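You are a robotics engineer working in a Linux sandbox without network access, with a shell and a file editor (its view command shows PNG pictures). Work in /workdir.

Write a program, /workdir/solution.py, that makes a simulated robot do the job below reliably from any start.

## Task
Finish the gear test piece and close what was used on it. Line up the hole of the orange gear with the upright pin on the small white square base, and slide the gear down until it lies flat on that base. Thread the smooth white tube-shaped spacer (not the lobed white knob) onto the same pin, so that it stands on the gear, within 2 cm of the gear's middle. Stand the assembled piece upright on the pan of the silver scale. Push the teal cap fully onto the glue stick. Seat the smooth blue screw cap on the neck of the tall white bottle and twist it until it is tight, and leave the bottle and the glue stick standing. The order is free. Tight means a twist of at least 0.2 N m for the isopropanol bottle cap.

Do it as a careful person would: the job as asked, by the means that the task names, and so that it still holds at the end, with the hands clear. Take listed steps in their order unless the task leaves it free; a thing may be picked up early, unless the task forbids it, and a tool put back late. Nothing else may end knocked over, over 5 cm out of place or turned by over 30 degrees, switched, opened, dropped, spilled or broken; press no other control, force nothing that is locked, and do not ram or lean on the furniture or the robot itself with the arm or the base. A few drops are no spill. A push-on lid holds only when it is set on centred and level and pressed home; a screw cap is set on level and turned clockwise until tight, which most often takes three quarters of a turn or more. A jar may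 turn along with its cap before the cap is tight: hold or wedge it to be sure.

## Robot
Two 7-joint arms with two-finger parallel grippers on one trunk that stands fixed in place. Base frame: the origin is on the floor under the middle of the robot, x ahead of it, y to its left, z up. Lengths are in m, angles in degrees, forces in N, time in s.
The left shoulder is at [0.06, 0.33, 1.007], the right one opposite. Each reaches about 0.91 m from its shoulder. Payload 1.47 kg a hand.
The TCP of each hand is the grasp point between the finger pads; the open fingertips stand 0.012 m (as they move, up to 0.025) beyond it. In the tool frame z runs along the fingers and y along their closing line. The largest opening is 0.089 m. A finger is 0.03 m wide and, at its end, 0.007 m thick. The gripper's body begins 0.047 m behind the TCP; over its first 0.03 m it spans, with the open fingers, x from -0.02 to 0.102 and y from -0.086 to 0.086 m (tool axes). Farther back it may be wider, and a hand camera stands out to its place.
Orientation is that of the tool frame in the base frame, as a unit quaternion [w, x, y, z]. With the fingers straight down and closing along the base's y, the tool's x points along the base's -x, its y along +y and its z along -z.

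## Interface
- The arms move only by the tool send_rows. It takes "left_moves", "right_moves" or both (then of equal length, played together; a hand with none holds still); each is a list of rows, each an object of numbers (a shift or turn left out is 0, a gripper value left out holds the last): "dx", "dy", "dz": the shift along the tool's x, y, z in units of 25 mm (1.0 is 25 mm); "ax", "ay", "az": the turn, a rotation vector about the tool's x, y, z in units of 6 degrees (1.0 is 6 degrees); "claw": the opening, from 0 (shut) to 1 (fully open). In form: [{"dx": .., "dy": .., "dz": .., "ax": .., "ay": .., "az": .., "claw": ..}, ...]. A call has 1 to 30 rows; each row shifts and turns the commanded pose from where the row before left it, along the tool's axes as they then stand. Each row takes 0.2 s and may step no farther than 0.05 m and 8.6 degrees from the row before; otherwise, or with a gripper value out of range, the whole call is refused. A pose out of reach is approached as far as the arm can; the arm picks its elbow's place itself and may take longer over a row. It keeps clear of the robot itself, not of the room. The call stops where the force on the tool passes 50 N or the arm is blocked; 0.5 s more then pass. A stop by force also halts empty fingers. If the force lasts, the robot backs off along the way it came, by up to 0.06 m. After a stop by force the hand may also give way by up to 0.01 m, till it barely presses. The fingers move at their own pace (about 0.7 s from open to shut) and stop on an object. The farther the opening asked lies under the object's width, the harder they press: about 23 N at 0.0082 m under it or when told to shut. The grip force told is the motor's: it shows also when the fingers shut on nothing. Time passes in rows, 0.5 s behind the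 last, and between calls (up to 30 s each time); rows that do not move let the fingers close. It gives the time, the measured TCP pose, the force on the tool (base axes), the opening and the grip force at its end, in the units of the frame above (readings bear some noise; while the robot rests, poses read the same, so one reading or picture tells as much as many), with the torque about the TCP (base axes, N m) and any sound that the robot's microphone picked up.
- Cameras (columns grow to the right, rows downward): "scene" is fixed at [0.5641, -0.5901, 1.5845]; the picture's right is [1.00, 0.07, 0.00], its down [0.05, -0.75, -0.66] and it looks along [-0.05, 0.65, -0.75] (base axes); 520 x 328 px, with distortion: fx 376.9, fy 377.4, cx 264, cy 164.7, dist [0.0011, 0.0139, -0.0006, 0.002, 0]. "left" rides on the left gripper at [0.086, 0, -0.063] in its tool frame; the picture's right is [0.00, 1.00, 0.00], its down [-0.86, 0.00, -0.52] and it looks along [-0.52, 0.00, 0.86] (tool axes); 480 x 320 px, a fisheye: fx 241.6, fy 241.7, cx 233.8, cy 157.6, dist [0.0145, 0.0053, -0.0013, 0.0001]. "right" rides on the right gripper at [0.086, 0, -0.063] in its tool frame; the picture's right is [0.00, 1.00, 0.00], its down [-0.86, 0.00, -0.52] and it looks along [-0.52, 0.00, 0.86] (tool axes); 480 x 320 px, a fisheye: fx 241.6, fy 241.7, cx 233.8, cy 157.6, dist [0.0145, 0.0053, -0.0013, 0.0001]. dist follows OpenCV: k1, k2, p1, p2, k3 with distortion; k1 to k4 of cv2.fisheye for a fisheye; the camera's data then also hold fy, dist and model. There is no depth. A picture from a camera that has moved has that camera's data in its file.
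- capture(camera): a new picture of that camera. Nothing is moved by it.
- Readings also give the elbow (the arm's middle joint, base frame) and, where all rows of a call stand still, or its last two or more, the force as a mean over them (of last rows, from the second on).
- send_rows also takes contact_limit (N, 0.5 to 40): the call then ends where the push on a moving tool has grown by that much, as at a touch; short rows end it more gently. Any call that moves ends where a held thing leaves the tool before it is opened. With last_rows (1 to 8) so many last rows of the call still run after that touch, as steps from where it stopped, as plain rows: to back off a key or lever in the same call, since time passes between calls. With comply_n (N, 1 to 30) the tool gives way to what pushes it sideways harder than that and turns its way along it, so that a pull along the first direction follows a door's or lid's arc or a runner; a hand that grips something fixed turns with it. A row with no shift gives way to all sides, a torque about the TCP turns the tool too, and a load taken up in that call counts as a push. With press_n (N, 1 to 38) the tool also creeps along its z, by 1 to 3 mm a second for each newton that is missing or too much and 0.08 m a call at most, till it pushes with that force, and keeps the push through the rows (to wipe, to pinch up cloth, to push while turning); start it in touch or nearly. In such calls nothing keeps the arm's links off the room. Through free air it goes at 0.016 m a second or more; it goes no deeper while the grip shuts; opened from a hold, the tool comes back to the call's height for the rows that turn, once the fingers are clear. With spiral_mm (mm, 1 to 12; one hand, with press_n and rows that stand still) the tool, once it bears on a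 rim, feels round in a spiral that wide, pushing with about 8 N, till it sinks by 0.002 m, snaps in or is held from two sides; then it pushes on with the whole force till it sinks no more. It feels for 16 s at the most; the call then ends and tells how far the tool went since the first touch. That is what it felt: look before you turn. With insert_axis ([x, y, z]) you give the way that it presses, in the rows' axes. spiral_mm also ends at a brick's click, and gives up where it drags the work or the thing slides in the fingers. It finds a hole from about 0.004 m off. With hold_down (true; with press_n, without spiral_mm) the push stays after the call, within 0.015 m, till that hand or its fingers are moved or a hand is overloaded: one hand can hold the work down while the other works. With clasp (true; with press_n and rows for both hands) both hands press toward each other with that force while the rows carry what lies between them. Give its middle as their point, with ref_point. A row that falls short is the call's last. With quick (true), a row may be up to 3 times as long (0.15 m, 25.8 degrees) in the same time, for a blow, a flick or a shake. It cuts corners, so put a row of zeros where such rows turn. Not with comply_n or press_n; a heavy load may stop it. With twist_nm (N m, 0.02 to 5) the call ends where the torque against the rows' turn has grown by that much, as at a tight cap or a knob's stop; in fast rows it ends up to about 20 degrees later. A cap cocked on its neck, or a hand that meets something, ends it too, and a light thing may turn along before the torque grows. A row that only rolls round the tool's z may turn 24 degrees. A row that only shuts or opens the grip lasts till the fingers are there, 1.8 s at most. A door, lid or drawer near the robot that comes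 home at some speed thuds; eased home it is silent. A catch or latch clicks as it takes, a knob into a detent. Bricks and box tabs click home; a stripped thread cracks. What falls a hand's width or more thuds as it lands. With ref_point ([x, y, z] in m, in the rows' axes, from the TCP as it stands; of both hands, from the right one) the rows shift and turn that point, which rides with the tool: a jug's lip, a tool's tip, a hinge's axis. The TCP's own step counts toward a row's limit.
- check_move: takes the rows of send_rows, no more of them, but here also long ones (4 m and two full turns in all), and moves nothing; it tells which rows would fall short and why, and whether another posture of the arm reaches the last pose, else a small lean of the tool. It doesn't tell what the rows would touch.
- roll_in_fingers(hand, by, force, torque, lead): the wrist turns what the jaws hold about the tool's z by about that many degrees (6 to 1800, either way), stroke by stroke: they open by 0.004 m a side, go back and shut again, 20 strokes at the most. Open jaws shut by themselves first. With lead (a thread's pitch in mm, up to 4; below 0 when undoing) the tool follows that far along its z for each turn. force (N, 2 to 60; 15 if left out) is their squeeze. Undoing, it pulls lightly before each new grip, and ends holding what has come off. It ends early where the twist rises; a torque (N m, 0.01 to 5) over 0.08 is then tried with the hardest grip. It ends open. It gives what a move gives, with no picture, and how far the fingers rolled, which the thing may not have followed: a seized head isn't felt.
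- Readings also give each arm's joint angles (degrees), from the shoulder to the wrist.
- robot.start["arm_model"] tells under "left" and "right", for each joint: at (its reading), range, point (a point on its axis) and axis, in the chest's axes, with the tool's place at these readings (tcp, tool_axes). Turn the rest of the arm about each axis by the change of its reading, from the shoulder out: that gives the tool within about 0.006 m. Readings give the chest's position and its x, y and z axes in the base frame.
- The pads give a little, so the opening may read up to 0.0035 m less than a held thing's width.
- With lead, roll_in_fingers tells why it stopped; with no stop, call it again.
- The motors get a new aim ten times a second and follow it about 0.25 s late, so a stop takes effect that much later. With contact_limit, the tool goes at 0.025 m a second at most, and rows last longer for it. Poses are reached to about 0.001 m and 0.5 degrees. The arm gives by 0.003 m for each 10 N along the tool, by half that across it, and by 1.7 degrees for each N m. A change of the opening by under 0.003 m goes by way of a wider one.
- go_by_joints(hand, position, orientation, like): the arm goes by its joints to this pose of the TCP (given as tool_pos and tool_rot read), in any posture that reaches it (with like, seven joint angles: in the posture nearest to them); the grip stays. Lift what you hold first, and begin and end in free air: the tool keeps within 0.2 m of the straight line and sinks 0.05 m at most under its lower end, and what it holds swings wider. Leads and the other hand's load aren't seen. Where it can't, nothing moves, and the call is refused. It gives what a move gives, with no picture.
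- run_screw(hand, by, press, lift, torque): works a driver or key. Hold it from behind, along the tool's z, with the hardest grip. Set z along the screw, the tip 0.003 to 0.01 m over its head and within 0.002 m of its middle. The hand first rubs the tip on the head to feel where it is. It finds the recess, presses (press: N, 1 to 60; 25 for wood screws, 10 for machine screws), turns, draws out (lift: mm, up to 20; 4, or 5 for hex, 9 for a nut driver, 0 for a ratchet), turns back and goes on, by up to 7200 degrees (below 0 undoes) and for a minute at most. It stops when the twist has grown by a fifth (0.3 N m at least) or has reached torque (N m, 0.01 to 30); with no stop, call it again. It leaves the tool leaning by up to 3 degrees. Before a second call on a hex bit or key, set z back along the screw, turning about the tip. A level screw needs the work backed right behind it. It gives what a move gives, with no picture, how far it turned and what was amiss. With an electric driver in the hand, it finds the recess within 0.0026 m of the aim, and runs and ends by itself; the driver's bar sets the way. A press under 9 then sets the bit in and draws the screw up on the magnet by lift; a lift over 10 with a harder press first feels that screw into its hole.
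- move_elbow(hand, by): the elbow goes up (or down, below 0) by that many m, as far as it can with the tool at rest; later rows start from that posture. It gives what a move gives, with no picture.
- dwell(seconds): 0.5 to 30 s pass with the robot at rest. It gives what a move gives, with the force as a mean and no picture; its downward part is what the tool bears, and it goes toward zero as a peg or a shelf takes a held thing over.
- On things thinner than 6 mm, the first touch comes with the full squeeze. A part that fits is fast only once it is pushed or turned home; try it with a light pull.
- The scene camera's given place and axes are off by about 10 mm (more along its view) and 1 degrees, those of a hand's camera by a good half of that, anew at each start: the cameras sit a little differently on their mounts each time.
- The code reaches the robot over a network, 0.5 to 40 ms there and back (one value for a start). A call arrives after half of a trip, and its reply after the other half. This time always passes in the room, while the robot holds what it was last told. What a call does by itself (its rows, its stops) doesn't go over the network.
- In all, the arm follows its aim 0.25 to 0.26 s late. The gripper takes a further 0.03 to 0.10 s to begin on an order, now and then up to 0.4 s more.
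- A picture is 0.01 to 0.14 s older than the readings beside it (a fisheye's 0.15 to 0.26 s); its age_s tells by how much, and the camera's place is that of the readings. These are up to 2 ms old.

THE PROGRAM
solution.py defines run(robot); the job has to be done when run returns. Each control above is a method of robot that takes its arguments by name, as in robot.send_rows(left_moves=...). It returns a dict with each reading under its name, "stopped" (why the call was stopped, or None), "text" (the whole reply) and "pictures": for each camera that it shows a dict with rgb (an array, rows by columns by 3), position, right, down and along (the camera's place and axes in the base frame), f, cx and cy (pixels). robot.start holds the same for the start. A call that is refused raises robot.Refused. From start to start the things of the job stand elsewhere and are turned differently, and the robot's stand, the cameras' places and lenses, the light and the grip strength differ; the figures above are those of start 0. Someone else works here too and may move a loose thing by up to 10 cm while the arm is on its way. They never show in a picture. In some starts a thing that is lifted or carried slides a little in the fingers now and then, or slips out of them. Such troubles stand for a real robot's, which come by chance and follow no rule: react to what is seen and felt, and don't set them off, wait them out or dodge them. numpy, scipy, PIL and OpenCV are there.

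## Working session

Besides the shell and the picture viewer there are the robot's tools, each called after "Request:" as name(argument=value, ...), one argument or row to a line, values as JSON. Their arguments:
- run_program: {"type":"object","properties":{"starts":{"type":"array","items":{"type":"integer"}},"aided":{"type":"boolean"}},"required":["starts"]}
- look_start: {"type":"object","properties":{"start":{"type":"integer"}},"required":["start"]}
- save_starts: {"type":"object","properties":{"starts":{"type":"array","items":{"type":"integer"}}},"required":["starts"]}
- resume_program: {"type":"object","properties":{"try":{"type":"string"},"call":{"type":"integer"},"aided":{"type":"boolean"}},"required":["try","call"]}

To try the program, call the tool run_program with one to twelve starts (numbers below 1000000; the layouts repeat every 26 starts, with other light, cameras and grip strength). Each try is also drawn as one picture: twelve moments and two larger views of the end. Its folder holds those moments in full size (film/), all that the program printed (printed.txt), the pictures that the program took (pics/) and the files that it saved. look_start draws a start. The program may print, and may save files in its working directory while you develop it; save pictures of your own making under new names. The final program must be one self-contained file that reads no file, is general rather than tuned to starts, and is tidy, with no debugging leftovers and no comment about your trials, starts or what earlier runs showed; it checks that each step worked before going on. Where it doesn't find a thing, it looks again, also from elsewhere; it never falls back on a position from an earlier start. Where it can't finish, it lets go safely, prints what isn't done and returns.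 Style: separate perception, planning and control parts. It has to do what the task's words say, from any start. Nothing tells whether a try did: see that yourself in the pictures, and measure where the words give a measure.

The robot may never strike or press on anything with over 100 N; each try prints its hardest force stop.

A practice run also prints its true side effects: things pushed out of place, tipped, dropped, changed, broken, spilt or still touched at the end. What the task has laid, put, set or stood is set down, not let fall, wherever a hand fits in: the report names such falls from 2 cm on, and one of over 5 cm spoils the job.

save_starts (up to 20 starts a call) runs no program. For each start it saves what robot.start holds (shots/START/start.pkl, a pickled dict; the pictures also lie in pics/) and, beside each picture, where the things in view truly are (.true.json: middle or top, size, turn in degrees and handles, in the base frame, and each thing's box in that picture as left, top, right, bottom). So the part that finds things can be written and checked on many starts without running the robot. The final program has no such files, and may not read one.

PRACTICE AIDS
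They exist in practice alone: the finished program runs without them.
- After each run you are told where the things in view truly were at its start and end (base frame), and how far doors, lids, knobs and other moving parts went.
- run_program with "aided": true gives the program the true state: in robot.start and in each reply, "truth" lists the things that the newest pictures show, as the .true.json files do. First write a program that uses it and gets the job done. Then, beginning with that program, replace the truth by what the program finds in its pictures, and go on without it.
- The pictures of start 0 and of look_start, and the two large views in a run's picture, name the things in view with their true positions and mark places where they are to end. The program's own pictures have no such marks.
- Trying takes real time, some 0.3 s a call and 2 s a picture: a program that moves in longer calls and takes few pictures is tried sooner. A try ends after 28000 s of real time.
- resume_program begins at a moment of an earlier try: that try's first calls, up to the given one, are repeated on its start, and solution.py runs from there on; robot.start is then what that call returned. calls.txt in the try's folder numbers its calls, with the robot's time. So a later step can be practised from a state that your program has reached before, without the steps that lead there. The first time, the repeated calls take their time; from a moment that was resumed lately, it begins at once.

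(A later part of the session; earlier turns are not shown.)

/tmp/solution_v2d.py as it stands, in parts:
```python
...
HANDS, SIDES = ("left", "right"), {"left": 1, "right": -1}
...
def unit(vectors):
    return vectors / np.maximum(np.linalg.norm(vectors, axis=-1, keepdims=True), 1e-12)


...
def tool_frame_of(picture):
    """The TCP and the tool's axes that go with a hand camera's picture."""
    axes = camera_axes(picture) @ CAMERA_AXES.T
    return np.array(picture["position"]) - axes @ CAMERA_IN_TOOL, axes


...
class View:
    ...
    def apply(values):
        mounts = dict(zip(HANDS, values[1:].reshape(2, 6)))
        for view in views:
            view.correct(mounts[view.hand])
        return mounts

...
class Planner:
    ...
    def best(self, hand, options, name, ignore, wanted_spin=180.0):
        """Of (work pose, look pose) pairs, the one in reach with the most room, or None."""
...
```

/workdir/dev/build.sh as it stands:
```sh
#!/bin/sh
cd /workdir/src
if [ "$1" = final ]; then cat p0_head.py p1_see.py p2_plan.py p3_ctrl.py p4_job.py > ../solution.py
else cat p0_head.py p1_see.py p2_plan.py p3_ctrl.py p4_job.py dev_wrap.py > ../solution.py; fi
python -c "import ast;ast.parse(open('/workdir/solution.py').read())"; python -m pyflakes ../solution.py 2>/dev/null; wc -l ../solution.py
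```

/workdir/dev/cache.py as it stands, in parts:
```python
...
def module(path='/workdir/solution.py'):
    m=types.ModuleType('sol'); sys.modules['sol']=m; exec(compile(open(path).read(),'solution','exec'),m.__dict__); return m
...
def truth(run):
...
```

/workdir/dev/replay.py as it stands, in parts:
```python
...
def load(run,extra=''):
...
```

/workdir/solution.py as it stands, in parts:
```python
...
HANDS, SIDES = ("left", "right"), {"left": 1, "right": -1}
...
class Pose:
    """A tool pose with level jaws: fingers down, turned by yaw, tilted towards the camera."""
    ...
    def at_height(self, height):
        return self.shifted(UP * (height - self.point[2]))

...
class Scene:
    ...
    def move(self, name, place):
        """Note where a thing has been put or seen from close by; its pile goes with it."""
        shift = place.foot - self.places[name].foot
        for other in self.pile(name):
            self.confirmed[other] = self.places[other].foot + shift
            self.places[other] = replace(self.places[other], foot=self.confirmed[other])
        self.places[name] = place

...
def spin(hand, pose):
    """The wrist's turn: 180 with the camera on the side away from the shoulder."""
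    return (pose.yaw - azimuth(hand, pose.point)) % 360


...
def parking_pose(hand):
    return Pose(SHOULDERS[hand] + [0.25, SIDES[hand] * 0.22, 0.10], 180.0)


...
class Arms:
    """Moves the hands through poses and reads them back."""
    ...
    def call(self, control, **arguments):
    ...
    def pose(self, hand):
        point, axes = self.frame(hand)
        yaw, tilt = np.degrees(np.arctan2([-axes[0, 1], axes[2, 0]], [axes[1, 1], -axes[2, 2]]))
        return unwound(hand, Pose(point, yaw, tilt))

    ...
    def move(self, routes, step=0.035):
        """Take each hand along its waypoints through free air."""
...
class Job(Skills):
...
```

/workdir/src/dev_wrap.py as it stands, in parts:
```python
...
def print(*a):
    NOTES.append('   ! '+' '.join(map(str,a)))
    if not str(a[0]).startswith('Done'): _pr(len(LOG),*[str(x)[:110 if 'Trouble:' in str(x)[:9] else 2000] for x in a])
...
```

View /workdir/runs/053_start530006/film.png

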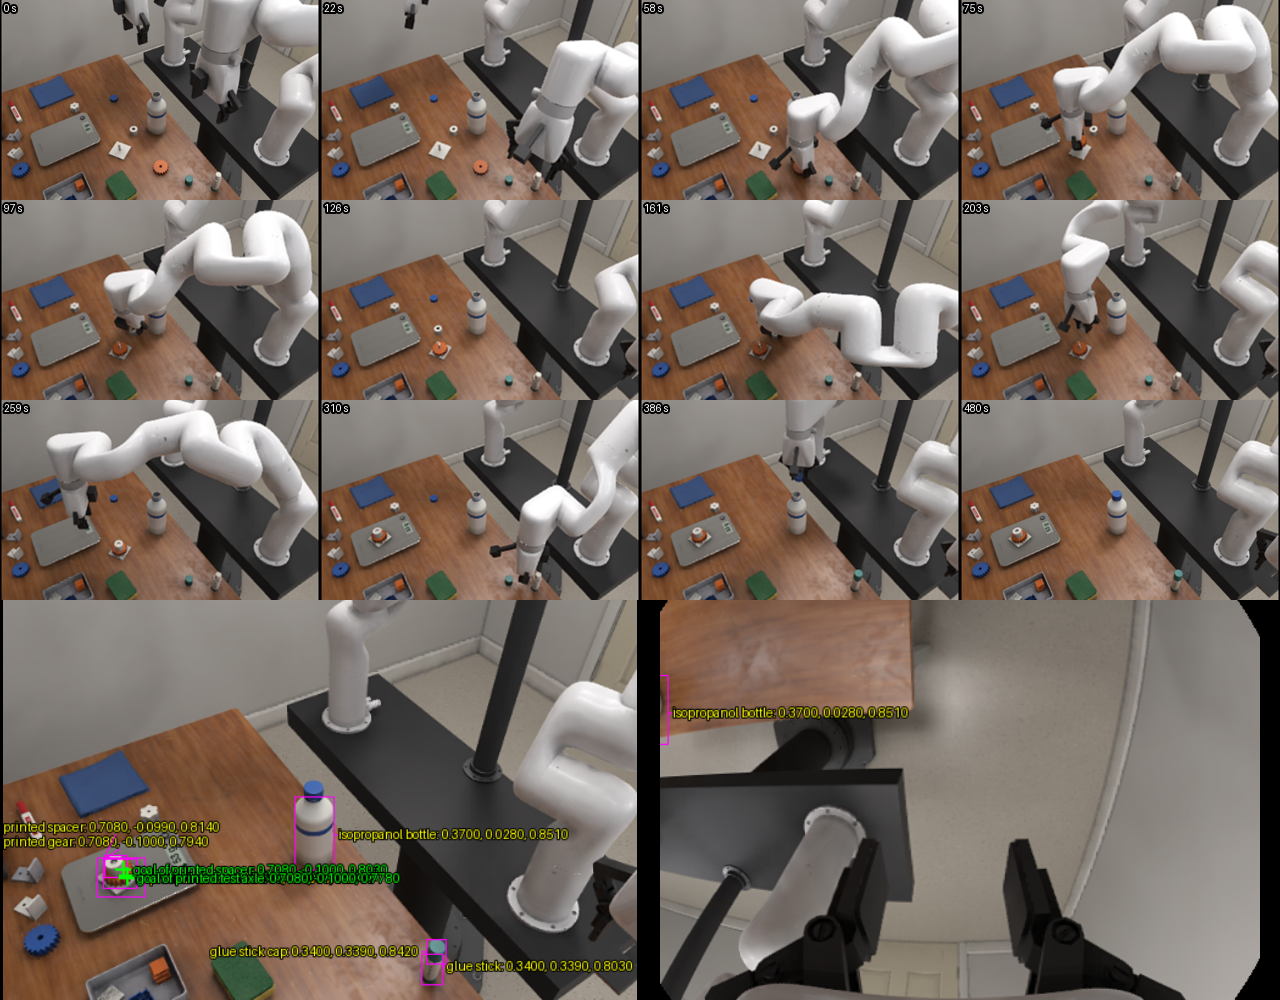

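```bash
cd /workdir; cat > dev/poses.py <<'E'
from cache import *
m=module(); run=glob.glob('/workdir/runs/*'+sys.argv[1])[-1]; a,b=int(sys.argv[2]),int(sys.argv[3])
T={int(l.split()[0]):l.split()[1] for l in open(run+'/calls.txt')}
print([ (l.split()[0],l.split()[3]) for l in open(run+'/calls.txt') if 'go_by' in l])
out=[]
for f in sorted(glob.glob(run+'/pics/*_left.json')+glob.glob(run+'/pics/*_right.json')):
    k=int(os.path.basename(f)[:3])
    if a<=k<=b:
        p,ax=m.tool_frame_of(json.load(open(f))); out.append(f"{k}{os.path.basename(f)[4]} {float(T.get(k,0)):.0f}s {np.round(p*1e3).astype(int)} y{np.degrees(np.arctan2(-ax[0,1],ax[1,1])):.0f}")
print(' | '.join(out))
E
cd dev; python poses.py 053_start530006 36 200; python poses.py 053_start530009 36 320
```

```text
[('130', 'go_by_joints')]
38l 52s [ 452  220 1031] y-95 | 40r 53s [ 447 -221 1030] y95 | 47l 60s [412 186 831] y-179 | 50l 63s [451 185 803] y-179 | 61l 75s [452 187 785] y-179 | 65l 81s [507  68 864] y150 | 68l 85s [541  50 834] y150 | 81l 101s [505  71 837] y150 | 87l 113s [495  25 841] y30 | 90l 117s [460   3 815] y30 | 101l 136s [460   4 793] y30 | 112l 155s [490 -66 844] y-120 | 119r 168s [482 -58 842] y-130 | 122r 174s [550  -4 938] y-146 | 126r 178s [542 -67 941] y134 | 132l 190s [491  49 845] y40 | 135l 192s [461  24 814] y40 | 141l 199s [461  23 793] y40 | 151l 209s [491 -66 843] y-120 | 160r 222s [485 -62 843] y-130 | 163r 224s [513 -28 816] y-130 | 169r 231s [511 -30 790] y-130 | 173r 236s [504  30 872] y-150 | 176r 242s [538  52 839] y-150 | 186r 264s [505  31 865] y-150 | 190r 270s [562  20 860] y-55 | 193r 277s [541  51 836] y-55
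[]
37l 48s [ 450  220 1032] y-95 | 40r 52s [ 449 -223 1029] y95 | 46r 58s [406 -19 834] y106 | 50r 62s [413 -56 804] y107 | 60r 74s [414 -56 786] y107 | 64r 81s [460  64 865] y-140 | 67r 84s [490  89 836] y-140 | 79r 100s [459  63 835] y-140 | 85r 110s [ 522 -114  842] y70 | 88r 112s [ 505 -150  815] y70 | 98r 123s [ 508 -150  791] y70 | 102r 128s [458  65 870] y-140 | 105r 130s [487  88 843] y-140 | 118r 148s [458  63 864] y-140 | 123r 154s [449  86 862] y-172 | 126r 158s [488  87 837] y-173 | 138r 180s [ 704 -100  815] y-160 | 147r 186s [ 700 -105  940] y-161 | 150r 190s [ 715 -151  939] y119 | 154r 193s [681 -59 938] y-81 | 159l 197s [ 461  182 1072] y40 | 161r 198s [ 460 -177 1069] y-40 | 164l 202s [ 480  359 1030] y90 | 166r 203s [ 479 -360 1032] y-90 | 169l 208s [ 521  160 1031] y120 | 172r 213s [ 519 -159 1029] y-120 | 175l 216s [ 420  198 1068] y170 | 177r 219s [ 421 -199 1069] y-170 | 180l 221s [ 542  151 1048] y175 | 182r 224s [ 539 -149 1052] y-175 | 186l 228s [ 456  380 1057] y-160 | 188r 231s [ 462 -380 1050] y160 | 191l 233s [ 472  219 1028] y-95 | 193r 238s [ 470 -220 1029] y95 | 199l 246s [363 279 848] y-180 | 202l 252s [398 280 814] y-180 | 211l 266s [402 278 792] y-180 | 214l 268s [283 290 914] y170 | 218l 272s [323 285 885] y170 | 236l 293s [285 288 915] y170 | 242r 299s [ 465 -241  835] y-70 | 245r 306s [ 450 -200  805] y-70 | 255r 315s [ 451 -200  791] y-70 | 263r 330s [ 520 -211  833] y-90 | 268r 334s [ 486 -187  833] y-160 | 271r 340s [ 519 -168  806] y-160 | 276r 350s [ 521 -172  787] y-160 | 279r 352s [ 330 -178 1007] y-150 | 283r 357s [ 363 -158  976] y-150 | 295r 374s [ 350 -119 1006] y112 | 301r 380s [ 401 -180 1004] y-28 | 306r 385s [ 401 -179 1004] y-28 | 312r 396s [ 403 -179 1007] y-30 | 315r 0s [ 364 -160  978] y-30
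```

```bash
cd /workdir/dev; cat > elbow.py <<'E'
from cache import *
from scipy.spatial.transform import Rotation as R
m=module(); res=[]
def chain(start,hand,q):
    M=start['arm_model'][hand]; P=np.array(M['point'],float); A=np.array(M['axis'],float); P=np.vstack([P,M['tcp']])
    for j in range(7):
        r=R.from_rotvec(A[j]*np.radians(q[j]-M['at'][j])); P[j+1:]=P[j]+r.apply(P[j+1:]-P[j]); 
        if j<6: A[j+1:]=r.apply(A[j+1:])
    return P+start['chest position']
if __name__=='__main__':
  first=True
  for f in sorted(glob.glob('/workdir/runs/0[2-5]*/log.pkl')):
    run=os.path.dirname(f)
    if int(os.path.basename(run)[:3])<26: continue
    st,L=pickle.load(open(f,'rb')); b=truth(run)['isopropanol bottle']; top=np.array([*b[:2],.93]); best=(9,)
    if first: print(chain(st,'left',st['left_joint angles']).round(3),st['left_elbow']); first=False
    lo=9
    for i,(n,k,r,s) in enumerate(L):
        if n!='send_rows' or any(x in s for x in('cap_bottle',)): continue
        for h in m.HANDS:
            if h+'_moves' not in k: continue
            P=chain(st,h,r[h+'_joint angles']); pts=np.concatenate([np.linspace(P[j],P[j+1],12) for j in (2,3,4)])
            d=np.linalg.norm(pts-top,axis=1).min(); lo=min(lo,r[h+'_elbow'][2])
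            if d<best[0]: best=(round(d,3),i+1,h,r[h+'_elbow'][2],'/'.join(s[3:6]))
    res.append((best,lo,os.path.basename(run)))
  res.sort(); print(len(res)); 
  for r in res[:8]: print(r)
  print(np.percentile([r[1] for r in res],[0,2,10,25,50]))
E
OMP_NUM_THREADS=1 python elbow.py
```

```text
[[0.06  0.33  1.007]
 [0.06  0.33  1.007]
 [0.016 0.455 1.268]
 [0.053 0.426 1.289]
 [0.312 0.193 1.337]
 [0.312 0.193 1.337]
 [0.366 0.139 1.24 ]
 [0.365 0.139 1.09 ]] [0.0558, 0.4241, 1.2923]
102
((np.float64(0.071), 84, 'right', 1.0372, '_boc2/release/set_opening'), 0.9827, '040_start1126')
((np.float64(0.098), 115, 'right', 1.1965, 'fetch/pick/grip'), 1.1163, '034_start2018')
((np.float64(0.098), 126, 'right', 1.2011, 'finish_piece/fetch/pick'), 1.0989, '041_start1134')
((np.float64(0.099), 129, 'right', 1.1998, 'finish_piece/fetch/pick'), 1.0984, '031_start1056')
((np.float64(0.1), 121, 'right', 1.2017, 'fetch/pick/grip'), 1.1162, '027_start1030')
((np.float64(0.111), 44, 'right', 1.2786, 'bring_over_carrier/fetch/pick'), 1.1456, '042_start1143')
((np.float64(0.113), 126, 'right', 1.1891, 'finish_piece/fetch/pick'), 1.105, '031_start210')
((np.float64(0.115), 301, 'right', 1.0916, 'set_down/release/set_opening'), 1.0916, '029_start1047')
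[0.9827   0.984912 1.05873  1.098525 1.1325  ]
```

```bash
cd /workdir; dev/build.sh; cat >> solution.py <<'E'
_att=Job.attempt
Job.attempt=lambda s,step,things: _att(s,step,things) if 'spacer' in things or not things else True
E
cat > dev/el.py <<'E'
from elbow import *
run=glob.glob('/workdir/runs/*'+sys.argv[1])[-1]; st,L=pickle.load(open(run+'/log.pkl','rb')); h=sys.argv[2]
for i,(n,k,r,s) in enumerate(L):
    if int(sys.argv[3])<=i+1<=int(sys.argv[4]) and (h+'_moves' in k and len(k[h+'_moves'])>3 or k.get('hand')==h):
        q=R.from_quat(np.roll(r[h+'_tool_rot'],-1)).as_matrix(); y,t=np.degrees(np.arctan2([-q[0,1],q[2,0]],[q[1,1],-q[2,2]])); p=np.array(r[h+'_tool_pos'])
        print(i+1,'/'.join(s[-4:-1])[-26:],(p*1e3).round().astype(int),'sp',round(m.spin(h,m.Pose(p,y))),'t',round(t),'el',round(r[h+'_elbow'][2],2),np.round(r[h+'_joint angles']).astype(int))
E
```

```text
2045 ../solution.py
```

Request:
run_program(
  starts=[530006],
)

```text
start 530006: the program ran to its end; ended at 214 s after 162 calls; force stops 0; side effects: none; picture: runs/054_start530006/film.png
truly, at the start (base frame, m): printed gear middle [0.452, 0.188, 0.768], turned 68.0 degrees; test axle foot top [0.54, 0.051, 0.767], turned 125.0 degrees; printed spacer middle [0.459, 0.003, 0.772], turned 67.0 degrees; printed test axle middle [0.54, 0.051, 0.782], turned 125.0 degrees; kitchen scale pan top [0.708, -0.1, 0.778], turned -90.0 degrees; glue stick middle [0.339, 0.339, 0.803], turned 121.0 degrees; isopropanol bottle middle [0.372, 0.028, 0.851], turned -45.0 degrees; glue stick cap middle [0.4, 0.28, 0.774], turned -90.0 degrees; isopropanol bottle cap middle [0.45, -0.2, 0.768], turned -90.0 degrees; usb stick middle [0.575, 0.34, 0.764], turned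 -70.0 degrees; sponge middle [0.6, 0.19, 0.776]; kitchen scale tare button middle [0.604, -0.155, 0.779], slid to -0.0 (shut 0.0, open 0.002); printed knob middle [0.61, -0.23, 0.772], turned 12.0 degrees
truly, at the end (base frame, m): printed gear middle [0.707, -0.099, 0.794], turned -66.0 degrees; test axle foot top [0.707, -0.1, 0.785], turned 20.0 degrees; printed spacer middle [0.707, -0.1, 0.814], turned 151.0 degrees; printed test axle middle [0.707, -0.1, 0.8], turned 20.0 degrees; kitchen scale pan top [0.708, -0.1, 0.778], turned -90.0 degrees; glue stick middle [0.339, 0.339, 0.803], turned 121.0 degrees; isopropanol bottle middle [0.372, 0.028, 0.851], turned -45.0 degrees; glue stick cap middle [0.4, 0.28, 0.774], turned -90.0 degrees
truly, parts that move: kitchen scale tare button slides from 0 (shut) to 2 (open) mm: -0 at the start, -0 to -0 on the way, -0 at the end
```

```bash
cd /workdir/dev; OMP_NUM_THREADS=1 python el.py 054_start530006 left 60 160
```

```text
60 pt/finish_piece/lower_home [540  52 832] sp 180 t 0 el 1.25 [ 21  26  10 106  -6  49   4]
67 pt/finish_piece/lower_home [540  52 831] sp 180 t 0 el 1.25 [ 21  26  10 106  -6  49   4]
71 pt/finish_piece/lower_home [542  51 831] sp 180 t 0 el 1.25 [ 21  26  10 106  -6  49   4]
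78 pt/finish_piece/lower_home [540  50 794] sp 180 t 0 el 1.24 [ 21  30  10 107  -7  44   5]
80 piece/leave_seated/release [542  51 841] sp 180 t 0 el 1.25 [ 21  25  10 106  -6  50   4]
85 approach/travel/go [495  22 843] sp 65 t 12 el 1.25 [   7   27   27  106   -2   56 -117]
88 pick/grip/go [462   5 817] sp 69 t 12 el 1.25 [   9   26   28  112   -2   50 -114]
91 pick/grip/descend [458   4 795] sp 70 t 12 el 1.24 [  10   28   28  113   -2   47 -113]
99 put_aside/travel/go [522   4 879] sp 245 t 12 el 1.26 [ 39  21   0 107 -15  49  78]
100 put_aside/travel/go [510 -30 810] sp 279 t 12 el 1.23 [ 46  33  -4  99 -12  52 110]
102 put_aside/set_down/descend [510 -30 793] sp 279 t 12 el 1.22 [ 46  35  -4  99 -13  50 111]
108 park/travel/go [ 312  550 1106] sp 139 t 0 el 1.23 [ 32 -48 -44 117 -32 100  -7]
```

```bash
cd /workdir; sed -n 106,134p runs/053_start530006/calls.txt | tr '\n' ';'; cat > /tmp/probe.py <<'E'

def run(robot):
    s=robot.start
    for h in HANDS: print(h,s[h+'_tool_pos'],s[h+'_elbow'],s[h+'_joint angles'])
    print(s['text'][:500])
E
dev/build.sh final; cat /tmp/probe.py >> solution.py
```

```text
106 145.8 s send_rows;107 146.6 s send_rows;108 151.9 s send_rows;109 153.0 s dwell;110 153.0 s capture;111 154.3 s send_rows;112 155.3 s dwell;113 155.3 s capture;114 157.5 s send_rows;115 158.4 s send_rows;116 159.8 s send_rows;117 160.8 s dwell;118 160.8 s capture;119 167.9 s send_rows;120 171.0 s send_rows;121 172.1 s send_rows;122 174.0 s send_rows;123 174.9 s send_rows;124 176.1 s send_rows;125 177.3 s send_rows;126 178.3 s dwell;127 178.4 s capture;128 179.4 s send_rows;129 180.2 s send_rows;130 184.3 s go_by_joints;131 185.2 s send_rows;132 190.1 s send_rows;133 191.2 s dwell;134 191.2 s capture;1984 ../solution.py
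```

Request:
resume_program(
  try="053_start530006",
  call=128,
)

```text
start 530006: the program ran to its end; ended at 179 s after 0 calls; force stops 0; side effects: none; picture: runs/055_start530006/film.png
truly, at the start (base frame, m): printed gear middle [0.452, 0.188, 0.768], turned 68.0 degrees; test axle foot top [0.54, 0.051, 0.767], turned 125.0 degrees; printed spacer middle [0.459, 0.003, 0.772], turned 67.0 degrees; printed test axle middle [0.54, 0.051, 0.782], turned 125.0 degrees; kitchen scale pan top [0.708, -0.1, 0.778], turned -90.0 degrees; glue stick middle [0.339, 0.339, 0.803], turned 121.0 degrees; isopropanol bottle middle [0.372, 0.028, 0.851], turned -45.0 degrees; glue stick cap middle [0.4, 0.28, 0.774], turned -90.0 degrees; isopropanol bottle cap middle [0.45, -0.2, 0.768], turned -90.0 degrees; usb stick middle [0.575, 0.34, 0.764], turned -70.0 degrees; sponge middle [0.6, 0.19, 0.776]; kitchen scale tare button middle [0.604, -0.155, 0.779], slid to -0.0 (shut 0.0, open 0.002); printed knob middle [0.61, -0.23, 0.772], turned 12.0 degrees
truly, at the end (base frame, m): printed gear middle [0.54, 0.053, 0.776], turned 38.0 degrees; test axle foot top [0.539, 0.052, 0.767], turned 125.0 degrees; printed spacer middle [0.51, -0.029, 0.772], turned 115.0 degrees; printed test axle middle [0.539, 0.052, 0.782], turned 125.0 degrees; kitchen scale pan top [0.708, -0.1, 0.778], turned -90.0 degrees; glue stick middle [0.339, 0.339, 0.803], turned 121.0 degrees; isopropanol bottle middle [0.372, 0.028, 0.851], turned -45.0 degrees; kitchen scale tare button middle [0.604, -0.155, 0.779], slid to -0.0 (shut 0.0, open 0.002); isopropanol bottle cap middle [0.45, -0.2, 0.768], turned -90.0 degrees; kitchen scale middle [0.69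, -0.1, 0.769], turned -90.0 degrees; printed knob middle [0.61, -0.23, 0.772], turned 12.0 degrees; sponge middle [0.6, 0.19, 0.776]; slipped failed print middle [0.71, 0.112, 0.774], turned -90.0 degrees; scrap tray middle [0.75, 0.13, 0.777], turned 0.0 degrees; torn failed print middle [0.75, 0.148, 0.773], turned -78.0 degrees; stringy failed print middle [0.79, 0.112, 0.772], turned -66.0 degrees
truly, parts that move: kitchen scale tare button slides from 0 (shut) to 2 (open) mm: -0 at the start, -0 to -0 on the way, -0 at the end
left [0.4904, -0.0637, 0.8723] [0.3399, 0.2988, 1.0956] [175.5, -73.0, -88.9, 87.6, -80.1, 100.8, 142.9]
right [0.3114, -0.5501, 1.1084] [-0.0749, -0.4079, 1.2599] [17.3, -39.2, -38.4, 118.2, -23.3, 94.1, -15.8]
clock: 179.4
left_tool_pos: [0.4904, -0.0637, 0.8723]
left_tool_rot: [-0.049, 0.861, 0.499, 0.087]
left_force: [0.0, -0.2, 0.3]
left_wrist_torque: [0.02, -0.03, 0.0]
left_width: 0.0479
left_finger_force: 0.0
left_joint angles: [175.5, -73.0, -88.9, 87.6, -80.1, 100.8, 142.9]
left_elbow: [0.3399, 0.2988, 1.0956]
left hand out of reach, approached as far as the arm can: row 2 (row 2: joint 1 at its end (1 is at the shoulder); short by 0.02 m and 0.0 degrees)
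right_tool_pos: [0.3114, -0.5501, 1.108
```

```bash
cd /workdir/dev; cat > swiv.py <<'E'
from elbow import *
def swivel(st,h,q):
    P=chain(st,h,q); s,e,w=P[0],P[3],P[4]; a=m.unit(w-s); up=m.unit(m.UP-a*a[2]); v=m.unit(e-s-a*((e-s)@a))
    return np.degrees(np.arctan2(np.cross(up,v)@a,up@v))*m.SIDES[h]
if __name__=='__main__':
  rows=[]
  for f in sorted(glob.glob('/workdir/runs/0[2-5]*/log.pkl')):
    run=os.path.dirname(f)
    if int(os.path.basename(run)[:3])<26: continue
    st,L=pickle.load(open(f,'rb')); prev=st
    for i,(n,k,r,s) in enumerate(L):
        if 'left_joint angles' not in r: continue
        for h in m.HANDS:
            if h+'_moves' in k and 'travel' in s and 'stand_up' not in s:
                rows.append((swivel(st,h,prev[h+'_joint angles']),swivel(st,h,r[h+'_joint angles']),r[h+'_joint angles'][0],'park' in s, abs(prev[h+'_tool_pos'][1])>.54 and prev[h+'_tool_pos'][2]>1.1,r[h+'_elbow'][2]))
        prev=r
  A=np.array(rows,float); print(len(A))
  for name,sel in(('to park',A[:,3]==1),('from park',(A[:,4]==1)&(A[:,3]==0)),('work',(A[:,4]==0)&(A[:,3]==0))):
    B=A[sel]; print(name,len(B),'swivel before',np.percentile(B[:,0],[0,5,50,95,100]).round(),'after',np.percentile(B[:,1],[0,5,50,95,100]).round(),'J1',np.percentile(B[:,2],[0,5,50,95,100]).round(),'elbow',np.percentile(B[:,5],[0,5,50]).round(2))
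  B=A[(A[:,4]==1)&(A[:,3]==0)]
  for lo in range(-60,60,10):
    C=B[(B[:,0]>=lo)&(B[:,0]<lo+10)]
    if len(C): print(lo,len(C),np.percentile(C[:,1],[0,50,100]).round(),np.percentile(C[:,2],[0,50,100]).round())
E
OMP_NUM_THREADS=1 python swiv.py
```

```text
3510
to park 571 swivel before [-116.  -69.    1.   36.   69.] after [-152. -115.  -32.   19.   48.] J1 [-154. -135.    7.  103.  108.] elbow [1.02 1.09 1.27]
from park 329 swivel before [-151.  -71.  -25.   16.   22.] after [-120.  -42.   -0.   26.   71.] J1 [-106.   -8.   26.  145.  175.] elbow [1.02 1.16 1.25]
work 2610 swivel before [-120.  -35.    0.   34.  174.] after [-116.  -35.    0.   35.  174.] J1 [-157.  -43.   24.  106.  175.] elbow [0.99 1.15 1.27]
-60 15 [-15.   8.  31.] [42. 57. 76.]
-50 30 [-4. 11. 26.] [28. 38. 68.]
-40 63 [-7.  4. 16.] [14. 33. 61.]
-30 99 [-57.  -1.  12.] [ 4. 23. 63.]
-20 60 [-17.  -3.   5.] [-9. 14. 31.]
-10 13 [-20.  -4.  14.] [-32.  -7.  20.]
0 2 [-12.  -9.  -7.] [-25. -23. -21.]
10 12 [-43.  37.  70.] [-10.  67. 173.]
20 6 [26. 40. 71.] [68. 79. 98.]
```

```bash
cd /workdir; cat > /tmp/probe.py <<'E'

def run(robot):
    A=Arms.__new__(Arms); A.robot=robot; A.readings=robot.start; A.corrections={h:(np.zeros(3),np.eye(3)) for h in HANDS}
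    def show(t,h): print(t,h,A.readings['clock'],A.readings[h+'_tool_pos'],A.readings[h+'_elbow'],np.round(A.readings[h+'_joint angles']).astype(int),A.readings['stopped'])
    for h in ('left','left','right','right'):
        try: r=A.call('move_elbow',hand=h,by=0.25); show('elbow',h); print(r['text'].split('\n')[-1][:200])
        except Trouble as t: print(t)
    A.move({'left':[A.pose('left').at_height(1.1),parking_pose('left')]}); show('park','left')
    A.call('move_elbow',hand='left',by=0.25); show('elbow','left')
    A.move({'left':[Pose(np.array([.495,.022,1.0]),30,12)]}); show('go','left')
    A.move({'left':[Pose(np.array([.49,-.064,1.0]),-120,12)]}); show('go','left')
    A.move({'left':[parking_pose('left')]}); show('park','left')
E
dev/build.sh final; cat /tmp/probe.py >> solution.py
```

```text
1984 ../solution.py
```

Request:
resume_program(
  try="053_start530006",
  call=128,
)

```text
start 530006: the program crashed; ended at 184 s after 5 calls; force stops 0; side effects: none; picture: runs/056_start530006/film.png
truly, at the start (base frame, m): printed gear middle [0.452, 0.188, 0.768], turned 68.0 degrees; test axle foot top [0.54, 0.051, 0.767], turned 125.0 degrees; printed spacer middle [0.459, 0.003, 0.772], turned 67.0 degrees; printed test axle middle [0.54, 0.051, 0.782], turned 125.0 degrees; kitchen scale pan top [0.708, -0.1, 0.778], turned -90.0 degrees; glue stick middle [0.339, 0.339, 0.803], turned 121.0 degrees; isopropanol bottle middle [0.372, 0.028, 0.851], turned -45.0 degrees; glue stick cap middle [0.4, 0.28, 0.774], turned -90.0 degrees; isopropanol bottle cap middle [0.45, -0.2, 0.768], turned -90.0 degrees; usb stick middle [0.575, 0.34, 0.764], turned -70.0 degrees; sponge middle [0.6, 0.19, 0.776]; kitchen scale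 tare button middle [0.604, -0.155, 0.779], slid to -0.0 (shut 0.0, open 0.002); printed knob middle [0.61, -0.23, 0.772], turned 12.0 degrees
truly, at the end (base frame, m): printed gear middle [0.54, 0.053, 0.776], turned 38.0 degrees; test axle foot top [0.539, 0.052, 0.767], turned 125.0 degrees; printed spacer middle [0.51, -0.029, 0.772], turned 115.0 degrees; printed test axle middle [0.539, 0.052, 0.782], turned 125.0 degrees; kitchen scale pan top [0.708, -0.1, 0.778], turned -90.0 degrees; glue stick middle [0.339, 0.339, 0.803], turned 121.0 degrees; isopropanol bottle middle [0.372, 0.028, 0.851], turned -45.0 degrees; kitchen scale tare button middle [0.604, -0.155, 0.779], slid to -0.0 (shut 0.0, open 0.002); isopropanol bottle cap middle [0.45, -0.2, 0.768], turned -90.0 degrees; kitchen scale middle [0.69, -0.1, 0.769], turned -90.0 degrees; printed knob middle [0.61, -0.23, 0.772], turned 12.0 degrees; sponge middle [0.6, 0.19, 0.776]; slipped failed print middle [0.71, 0.112, 0.774], turned -90.0 degrees; scrap tray middle [0.75, 0.13, 0.777], turned 0.0 degrees; torn failed print middle [0.75, 0.148, 0.773], turned -78.0 degrees; stringy failed print middle [0.79, 0.112, 0.772], turned -66.0 degrees
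truly, parts that move: kitchen scale tare button slides from 0 (shut) to 2 (open) mm: -0 at the start, -0 to -0 on the way, -0 at the end
elbow left 180.3 [0.4908, -0.0627, 0.8721] [0.3391, 0.3018, 1.106] [175 -69 -93  88 -76  97 142] None
chest axes: [[1.0, 0.0, 0.0], [0.0, 1.0, 0.0], [0.0, 0.0, 1.0]]
elbow left 181.1 [0.4908, -0.0626, 0.8721] [0.3391, 0.3018, 1.106] [175 -69 -93  88 -76  98 142] None
chest axes: [[1.0, 0.0, 0.0], [0.0, 1.0, 0.0], [0.0, 0.0, 1.0]]
elbow right 182.4 [0.3115, -0.5499, 1.1083] [-0.0443, -0.33, 1.285] [-11 -30 -22 119 -11  89 -30] None
chest axes: [[1.0, 0.0, 0.0], [0.0, 1.0, 0.0], [0.0, 0.0, 1.0]]
elbow right 183.4 [0.3115, -0.55, 1.1083] [-0.0207, -0.2901, 1.2901] [-31 -28  -7 120  -4  88 -37] None
chest axes: [[1.0, 0.0, 0.0], [0.0, 1.0, 0.0], [0.0, 0.0, 1.0]]
Traceback (most recent call last):
  File "solution.py", line 1992, in run
    A.move({'left':[A.pose('left').at_height(1.1),parking_pose('left')]}); show('park','left')
    ~~~~~~^^^^^^^^^^^^^^^^^^^^^^^^^^^^^^^^^^^^^^^^^^^^^^^^^^^^^^^^^^^^^^^
  File "solution.py", line 1357, in move
    raise Trouble(f"the {hand} hand fell short of its aim")
<run_path>.Trouble: the left hand fell short of its aim
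```

```bash
cd /workdir && ls && cat dev/build.sh && dev/build.sh final && cmp solution.py /tmp/solution_v2d.py && echo same && wc -l solution.py && ls runs 2>/dev/null | tail -5
```

```text
__pycache__
dev
pics
runs
shots
solution.py
src
start0
view
#!/bin/sh
cd /workdir/src
if [ "$1" = final ]; then cat p0_head.py p1_see.py p2_plan.py p3_ctrl.py p4_job.py > ../solution.py
else cat p0_head.py p1_see.py p2_plan.py p3_ctrl.py p4_job.py dev_wrap.py > ../solution.py; fi
python -c "import ast;ast.parse(open('/workdir/solution.py').read())"; python -m pyflakes ../solution.py 2>/dev/null; wc -l ../solution.py
1984 ../solution.py
same
1984 solution.py
053_start530011
053_start530012
054_start530006
055_start530006
056_start530006
```

```bash
cd /workdir && cat src/p0_head.py src/p3_ctrl.py
```

```text
"""Finish the gear test piece, stand it on the scale, cap the glue stick and the bottle.

Perception finds the things in the hand cameras' pictures, planning chooses hands, grasps
and routes, control moves the arms, and the job strings the checked steps together.
Lengths are in m, angles in degrees, forces in N.
"""
from dataclasses import dataclass, replace
from functools import cached_property, lru_cache, partial
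from itertools import combinations, product

import cv2
import numpy as np
from scipy import ndimage
from scipy.optimize import least_squares
from scipy.spatial.transform import Rotation

# --------------------------------------------------------------------------------------
# Common ground: the things of the job and a little geometry
# --------------------------------------------------------------------------------------

HANDS, SIDES = ("left", "right"), {"left": 1, "right": -1}
UP = np.array([0.0, 0.0, 1.0])
NOMINAL_BENCH_HEIGHT = 0.76
FULL_OPENING = 0.089


@dataclass(frozen=True)
class Shape:
    """A thing's size, and how wide it is and how far above its foot the fingers take it."""
    radius: float
    height: float
    grip_width: float = 0.0
    grip_above: float = 0.0


SHAPES = {
    "gear": Shape(0.027, 0.016, 0.053, 0.003),
    "spacer": Shape(0.015, 0.025, 0.030, 0.006),
    "axle": Shape(0.042, 0.045, 0.060, 0.0012),
    "glue cap": Shape(0.0125, 0.028, 0.025, 0.008),
    "glue stick": Shape(0.0125, 0.087, 0.025, 0.040),
    "bottle cap": Shape(0.017, 0.016, 0.034, 0.003),
    "bottle": Shape(0.035, 0.183, 0.029, 0.168),
    "scale": Shape(0.139, 0.018),
}
BASE_SIDE, BASE_HEIGHT = 0.060, 0.007
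SCALE_SIDES, SCALE_CORNER, PAN_OFFSET = (0.22, 0.17), 0.025, 0.018
RECTANGLES = {"axle": (BASE_SIDE, BASE_SIDE), "scale": SCALE_SIDES}
PIECE, CAPS = ("axle", "gear", "spacer"), ("glue cap", "bottle cap")

# Each part's carrier, and the height of the part's foot over the carrier's when it is home.
SEATS = {
    "gear": ("axle", BASE_HEIGHT),
    "spacer": ("axle", BASE_HEIGHT + SHAPES["gear"].height),
    "glue cap": ("glue stick", 0.068),
    "bottle cap": ("bottle", 0.172),
}

# How a part may come to rest after a slip, as its lean and the height of its middle: loose,
# or, for the spacer, on the pin while the piece leans on the scale's rim.
LOOSE_ATTITUDES = {
    "spacer": ((90.0, 0.015), (72.0, 0.019), (45.0, 0.0195), (30.0, 0.018), (15.0, 0.016),
               (0.0, 0.0355)),
    "glue cap": ((90.0, 0.0125),),
    "bottle cap": ((90.0, 0.017),),
}
PINNED_ATTITUDES = {"spacer": ((15.0, 0.043), (23.0, 0.046), (31.0, 0.048))}
LYING_LEAN, UPSIDE_DOWN = 60.0, 180.0


class Trouble(Exception):
    """A step did not go as planned and may be tried again."""


@dataclass(frozen=True)
class Place:
    """Where a thing stands: the middle of its foot, and its turn about the vertical."""
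    foot: np.ndarray
    yaw: float = 0.0


@dataclass(frozen=True)
class Askew:
    """A part out of its upright stand: its middle, and whither and how far its top leans."""
    name: str
    middle: np.ndarray
    yaw: float
    lean: float

    def height_after(self, turn):
        """How high its middle is over its lowest point once it is turned so far towards upright."""
        shape, lean = SHAPES[self.name], np.radians(self.lean - abs(turn))
        return shape.radius * abs(np.sin(lean)) + shape.height / 2 * abs(np.cos(lean))

    def width_in(self, grasp):
        """How far apart it keeps the jaws; they meet its ends if it lies along their line."""
        along = abs(grasp.axes[:, 1] @ heading(self.yaw)) * np.sin(np.radians(self.lean))
        return SHAPES[self.name].height if along > 0.8 else SHAPES[self.name].grip_width


@dataclass(frozen=True)
class Pose:
    """A tool pose with level jaws: fingers down, turned by yaw, tilted towards the camera."""
    point: np.ndarray
    yaw: float
    tilt: float = 0.0

    @cached_property
    def axes(self):
        return Rotation.from_euler("ZY", [self.yaw, 180.0 + self.tilt], degrees=True).as_matrix()

    def shifted(self, shift):
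        return replace(self, point=self.point + shift)

    def at_height(self, height):
        return self.shifted(UP * (height - self.point[2]))

    def towards(self, other, share):
        return Pose(self.point + share * (other.point - self.point),
                    self.yaw + share * (other.yaw - self.yaw),
                    self.tilt + share * (other.tilt - self.tilt))


@dataclass(frozen=True)
class Load:
    """What a hand holds: its foot in the tool frame, and the tool's tilt and yaw against it.

    Where the camera first saw the foot is kept too, so that a later slide can be told.
    """
    name: str
    width: float
    foot: np.ndarray
    tilt: float = 0.0
    turn: float = 0.0
    seen: np.ndarray = None

    @classmethod
    def taken(cls, name, place, grasp):
        foot = (place.foot - grasp.point) @ grasp.axes
        return cls(name, SHAPES[name].grip_width, foot, grasp.tilt, place.yaw - grasp.yaw)

    def pose_for(self, foot, yaw):
        pose = Pose(foot, yaw, self.tilt)
        return pose.shifted(-pose.axes @ self.foot)

    def place_at(self, pose):
        return Place(pose.point + pose.axes @ self.foot, pose.yaw + self.turn)

    @property
    def below(self):
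        return self.pose_for(np.zeros(3), 0.0).point[2]

    @property
    def points(self):
        return self.foot + circle(SHAPES[self.name].radius, 12) @ Pose(UP, 0.0, self.tilt).axes


def unit(vectors):
    return vectors / np.maximum(np.linalg.norm(vectors, axis=-1, keepdims=True), 1e-12)


def heading(angle):
    """The level unit vectors at these angles from the base's x."""
    angle = np.radians(angle)
    return np.stack([np.cos(angle), np.sin(angle), np.zeros_like(angle)], -1)


def circle(radius, count=36):
    return radius * heading(np.arange(count) * 360.0 / count)


def yaw_turn(yaw):
    return Rotation.from_euler("z", yaw, degrees=True).as_matrix()


def level_distance(a, b):
    return np.linalg.norm((a - b)[..., :2], axis=-1)


def other_hand(hand):
    return HANDS[1 - HANDS.index(hand)]


def fingertip_length(opening):
    """How far the fingertips stand beyond the TCP; they swing forward as they shut."""
    return np.sqrt(0.055 ** 2 - (opening / 2 - 0.009) ** 2) - 0.0298


# --------------------------------------------------------------------------------------
# Control: rows for the arms, gentle contact, the fingers and the cameras
# --------------------------------------------------------------------------------------

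ROW_SHIFT, ROW_TURN, ROWS_PER_CALL = 0.025, 6.0, 29
STILL = {"dx": 0.0}
TOUCH = 4.0
USUAL_POSTURE = [0.0, -32.0, -28.0, 119.0, -14.0, 90.0, -25.0]


class Arms:
    """Moves the hands through poses and reads them back."""

    def __init__(self, robot):
        self.robot = robot
        self.readings = robot.start
        self.corrections = {}
        for hand in HANDS:
            self.align(hand, robot.start["pictures"][hand])

    def call(self, control, **arguments):
        try:
            reply = getattr(self.robot, control)(**arguments)
        except self.robot.Refused as refusal:
            raise Trouble(f"{control} was refused: {refusal}") from refusal
        if "left_tool_pos" in reply:
            self.readings = reply
        return reply

    def read_frame(self, hand):
        turn = Rotation.from_quat(np.roll(self.readings[f"{hand}_tool_rot"], -1))
        return np.array(self.readings[f"{hand}_tool_pos"]), turn.as_matrix()

    def align(self, hand, picture):
        """Count the tool's pose from now on in the frame in which the pictures are placed."""
        point, axes = self.read_frame(hand)
        seen_point, seen_axes = tool_frame_of(picture)
        self.corrections[hand] = (seen_point - point, seen_axes @ axes.T)

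    def frame(self, hand):
        (point, axes), (shift, turn) = self.read_frame(hand), self.corrections[hand]
        return point + shift, turn @ axes

    def pose(self, hand):
        point, axes = self.frame(hand)
        yaw, tilt = np.degrees(np.arctan2([-axes[0, 1], axes[2, 0]], [axes[1, 1], -axes[2, 2]]))
        return unwound(hand, Pose(point, yaw, tilt))

    def opening(self, hand):
        return self.readings[f"{hand}_width"]

    def picture(self, hand):
        self.call("dwell", seconds=0.5)
        picture = self.call("capture", camera=hand)["pictures"][hand]
        self.align(hand, picture)
        return picture

    def rows(self, hand, waypoints, step=0.035):
        point, axes = self.frame(hand)
        start, rows = self.pose(hand), []
        for goal in (unwound(hand, waypoint) for waypoint in waypoints):
            turn = np.hypot(goal.yaw - start.yaw, goal.tilt - start.tilt)
            count = int(max(np.linalg.norm(goal.point - start.point) / step, turn / 7.5)) + 1
            for pose in (start.towards(goal, (k + 1) / count) for k in range(count)):
                shift = (pose.point - point) @ axes / ROW_SHIFT
                roll = Rotation.from_matrix(axes.T @ pose.axes).as_rotvec(degrees=True) / ROW_TURN
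                rows.append(dict(zip(("dx", "dy", "dz", "ax", "ay", "az"),
                                     map(float, (*shift, *roll)))))
                point, axes = pose.point, pose.axes
            start = goal
        return rows

    def play(self, rows_by_hand, **options):
        """Send the rows of one or both hands; returns why they were stopped, or None."""
        count = max(map(len, rows_by_hand.values()))
        for first in range(0, count, ROWS_PER_CALL):
            size = min(ROWS_PER_CALL, count - first) + 1
            moves = {f"{hand}_moves": (rows[first:first + size - 1] + [STILL] * size)[:size]
                     for hand, rows in rows_by_hand.items()}
            stopped = self.call("send_rows", **moves, **options)["stopped"]
            if stopped:
                return stopped
        return None

    def move(self, routes, step=0.035):
        """Take each hand along its waypoints through free air."""
        stopped = self.play({hand: self.rows(hand, route, step) for hand, route in routes.items()})
        if stopped:
            raise Trouble(f"the move was stopped: {stopped}")
        for hand, route in routes.items():
            if np.linalg.norm(self.pose(hand).point - route[-1].point) > 0.01:
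                raise Trouble(f"the {hand} hand fell short of its aim")

    def is_tangled(self, hand):
        """Whether the wrist has flipped over or is wound a turn too far, or a joint at its stop."""
        angles = np.array(self.readings[f"{hand}_joint angles"])
        low, high = np.transpose(self.robot.start["arm_model"][hand]["range"])
        winding = angles[6] - SIDES[hand] * (spin(hand, self.pose(hand)) - 180.0)
        return angles[5] < 0 or abs(winding) > 180 or np.min([angles - low, high - angles]) < 8

    def swing_to(self, hand, pose):
        """Go to the pose by the joints, into the arm's usual posture."""
        turn = np.roll(Rotation.from_matrix(pose.axes).as_quat(), 1)
        self.call("go_by_joints", hand=hand, position=pose.point.tolist(),
                  orientation=turn.tolist(), like=USUAL_POSTURE)

    def can_follow(self, hand, route):
        rows = self.rows(hand, route, step=0.2)
        merged = self.call("check_move", **{f"{hand}_moves": rows[:30]})
        return len(rows) <= 30 and not any("fall short" in key for key in merged)

    def settle(self, hand, pose):
        """Work off the last millimetre that a move leaves."""
        for _ in range(5):
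            error = pose.point - self.pose(hand).point
            if np.linalg.norm(error[:2]) < 0.0004 and abs(error[2]) < 0.0007:
                return
            self.move({hand: [pose.shifted(-0.2 * error)]})

    def feel_towards(self, hand, pose):
        """Go slowly until the pose or a touch; returns whether it touched."""
        return bool(self.play({hand: self.rows(hand, [pose], 0.003)}, contact_limit=TOUCH))

    def height_over(self, hand, pose):
        return self.pose(hand).point[2] - pose.point[2]

    def press(self, hand, force):
        """Push along the fingers for a moment; returns the sounds that were heard."""
        self.play({hand: [STILL] * 10}, press_n=force)
        return str(self.readings.get("heard", ""))

    def set_opening(self, hand, opening):
        self.call("send_rows", **{f"{hand}_moves": [{"claw": float(opening / FULL_OPENING)}]})

    def holds(self, hand, width):
        return abs(self.opening(hand) - width) < 0.004 and self.readings[f"{hand}_finger_force"] > 5

    def wind(self, hand, angle):
        """Roll the tool clockwise about its fingers."""
        self.play({hand: [{"az": angle / ROW_TURN}]})

    def twist(self, hand):
        """The torque about the vertical between the hand and what it holds."""
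        samples = [self.call("dwell", seconds=0.5)[f"{hand}_wrist_torque"][2] for _ in range(3)]
        return abs(np.mean(samples))
```

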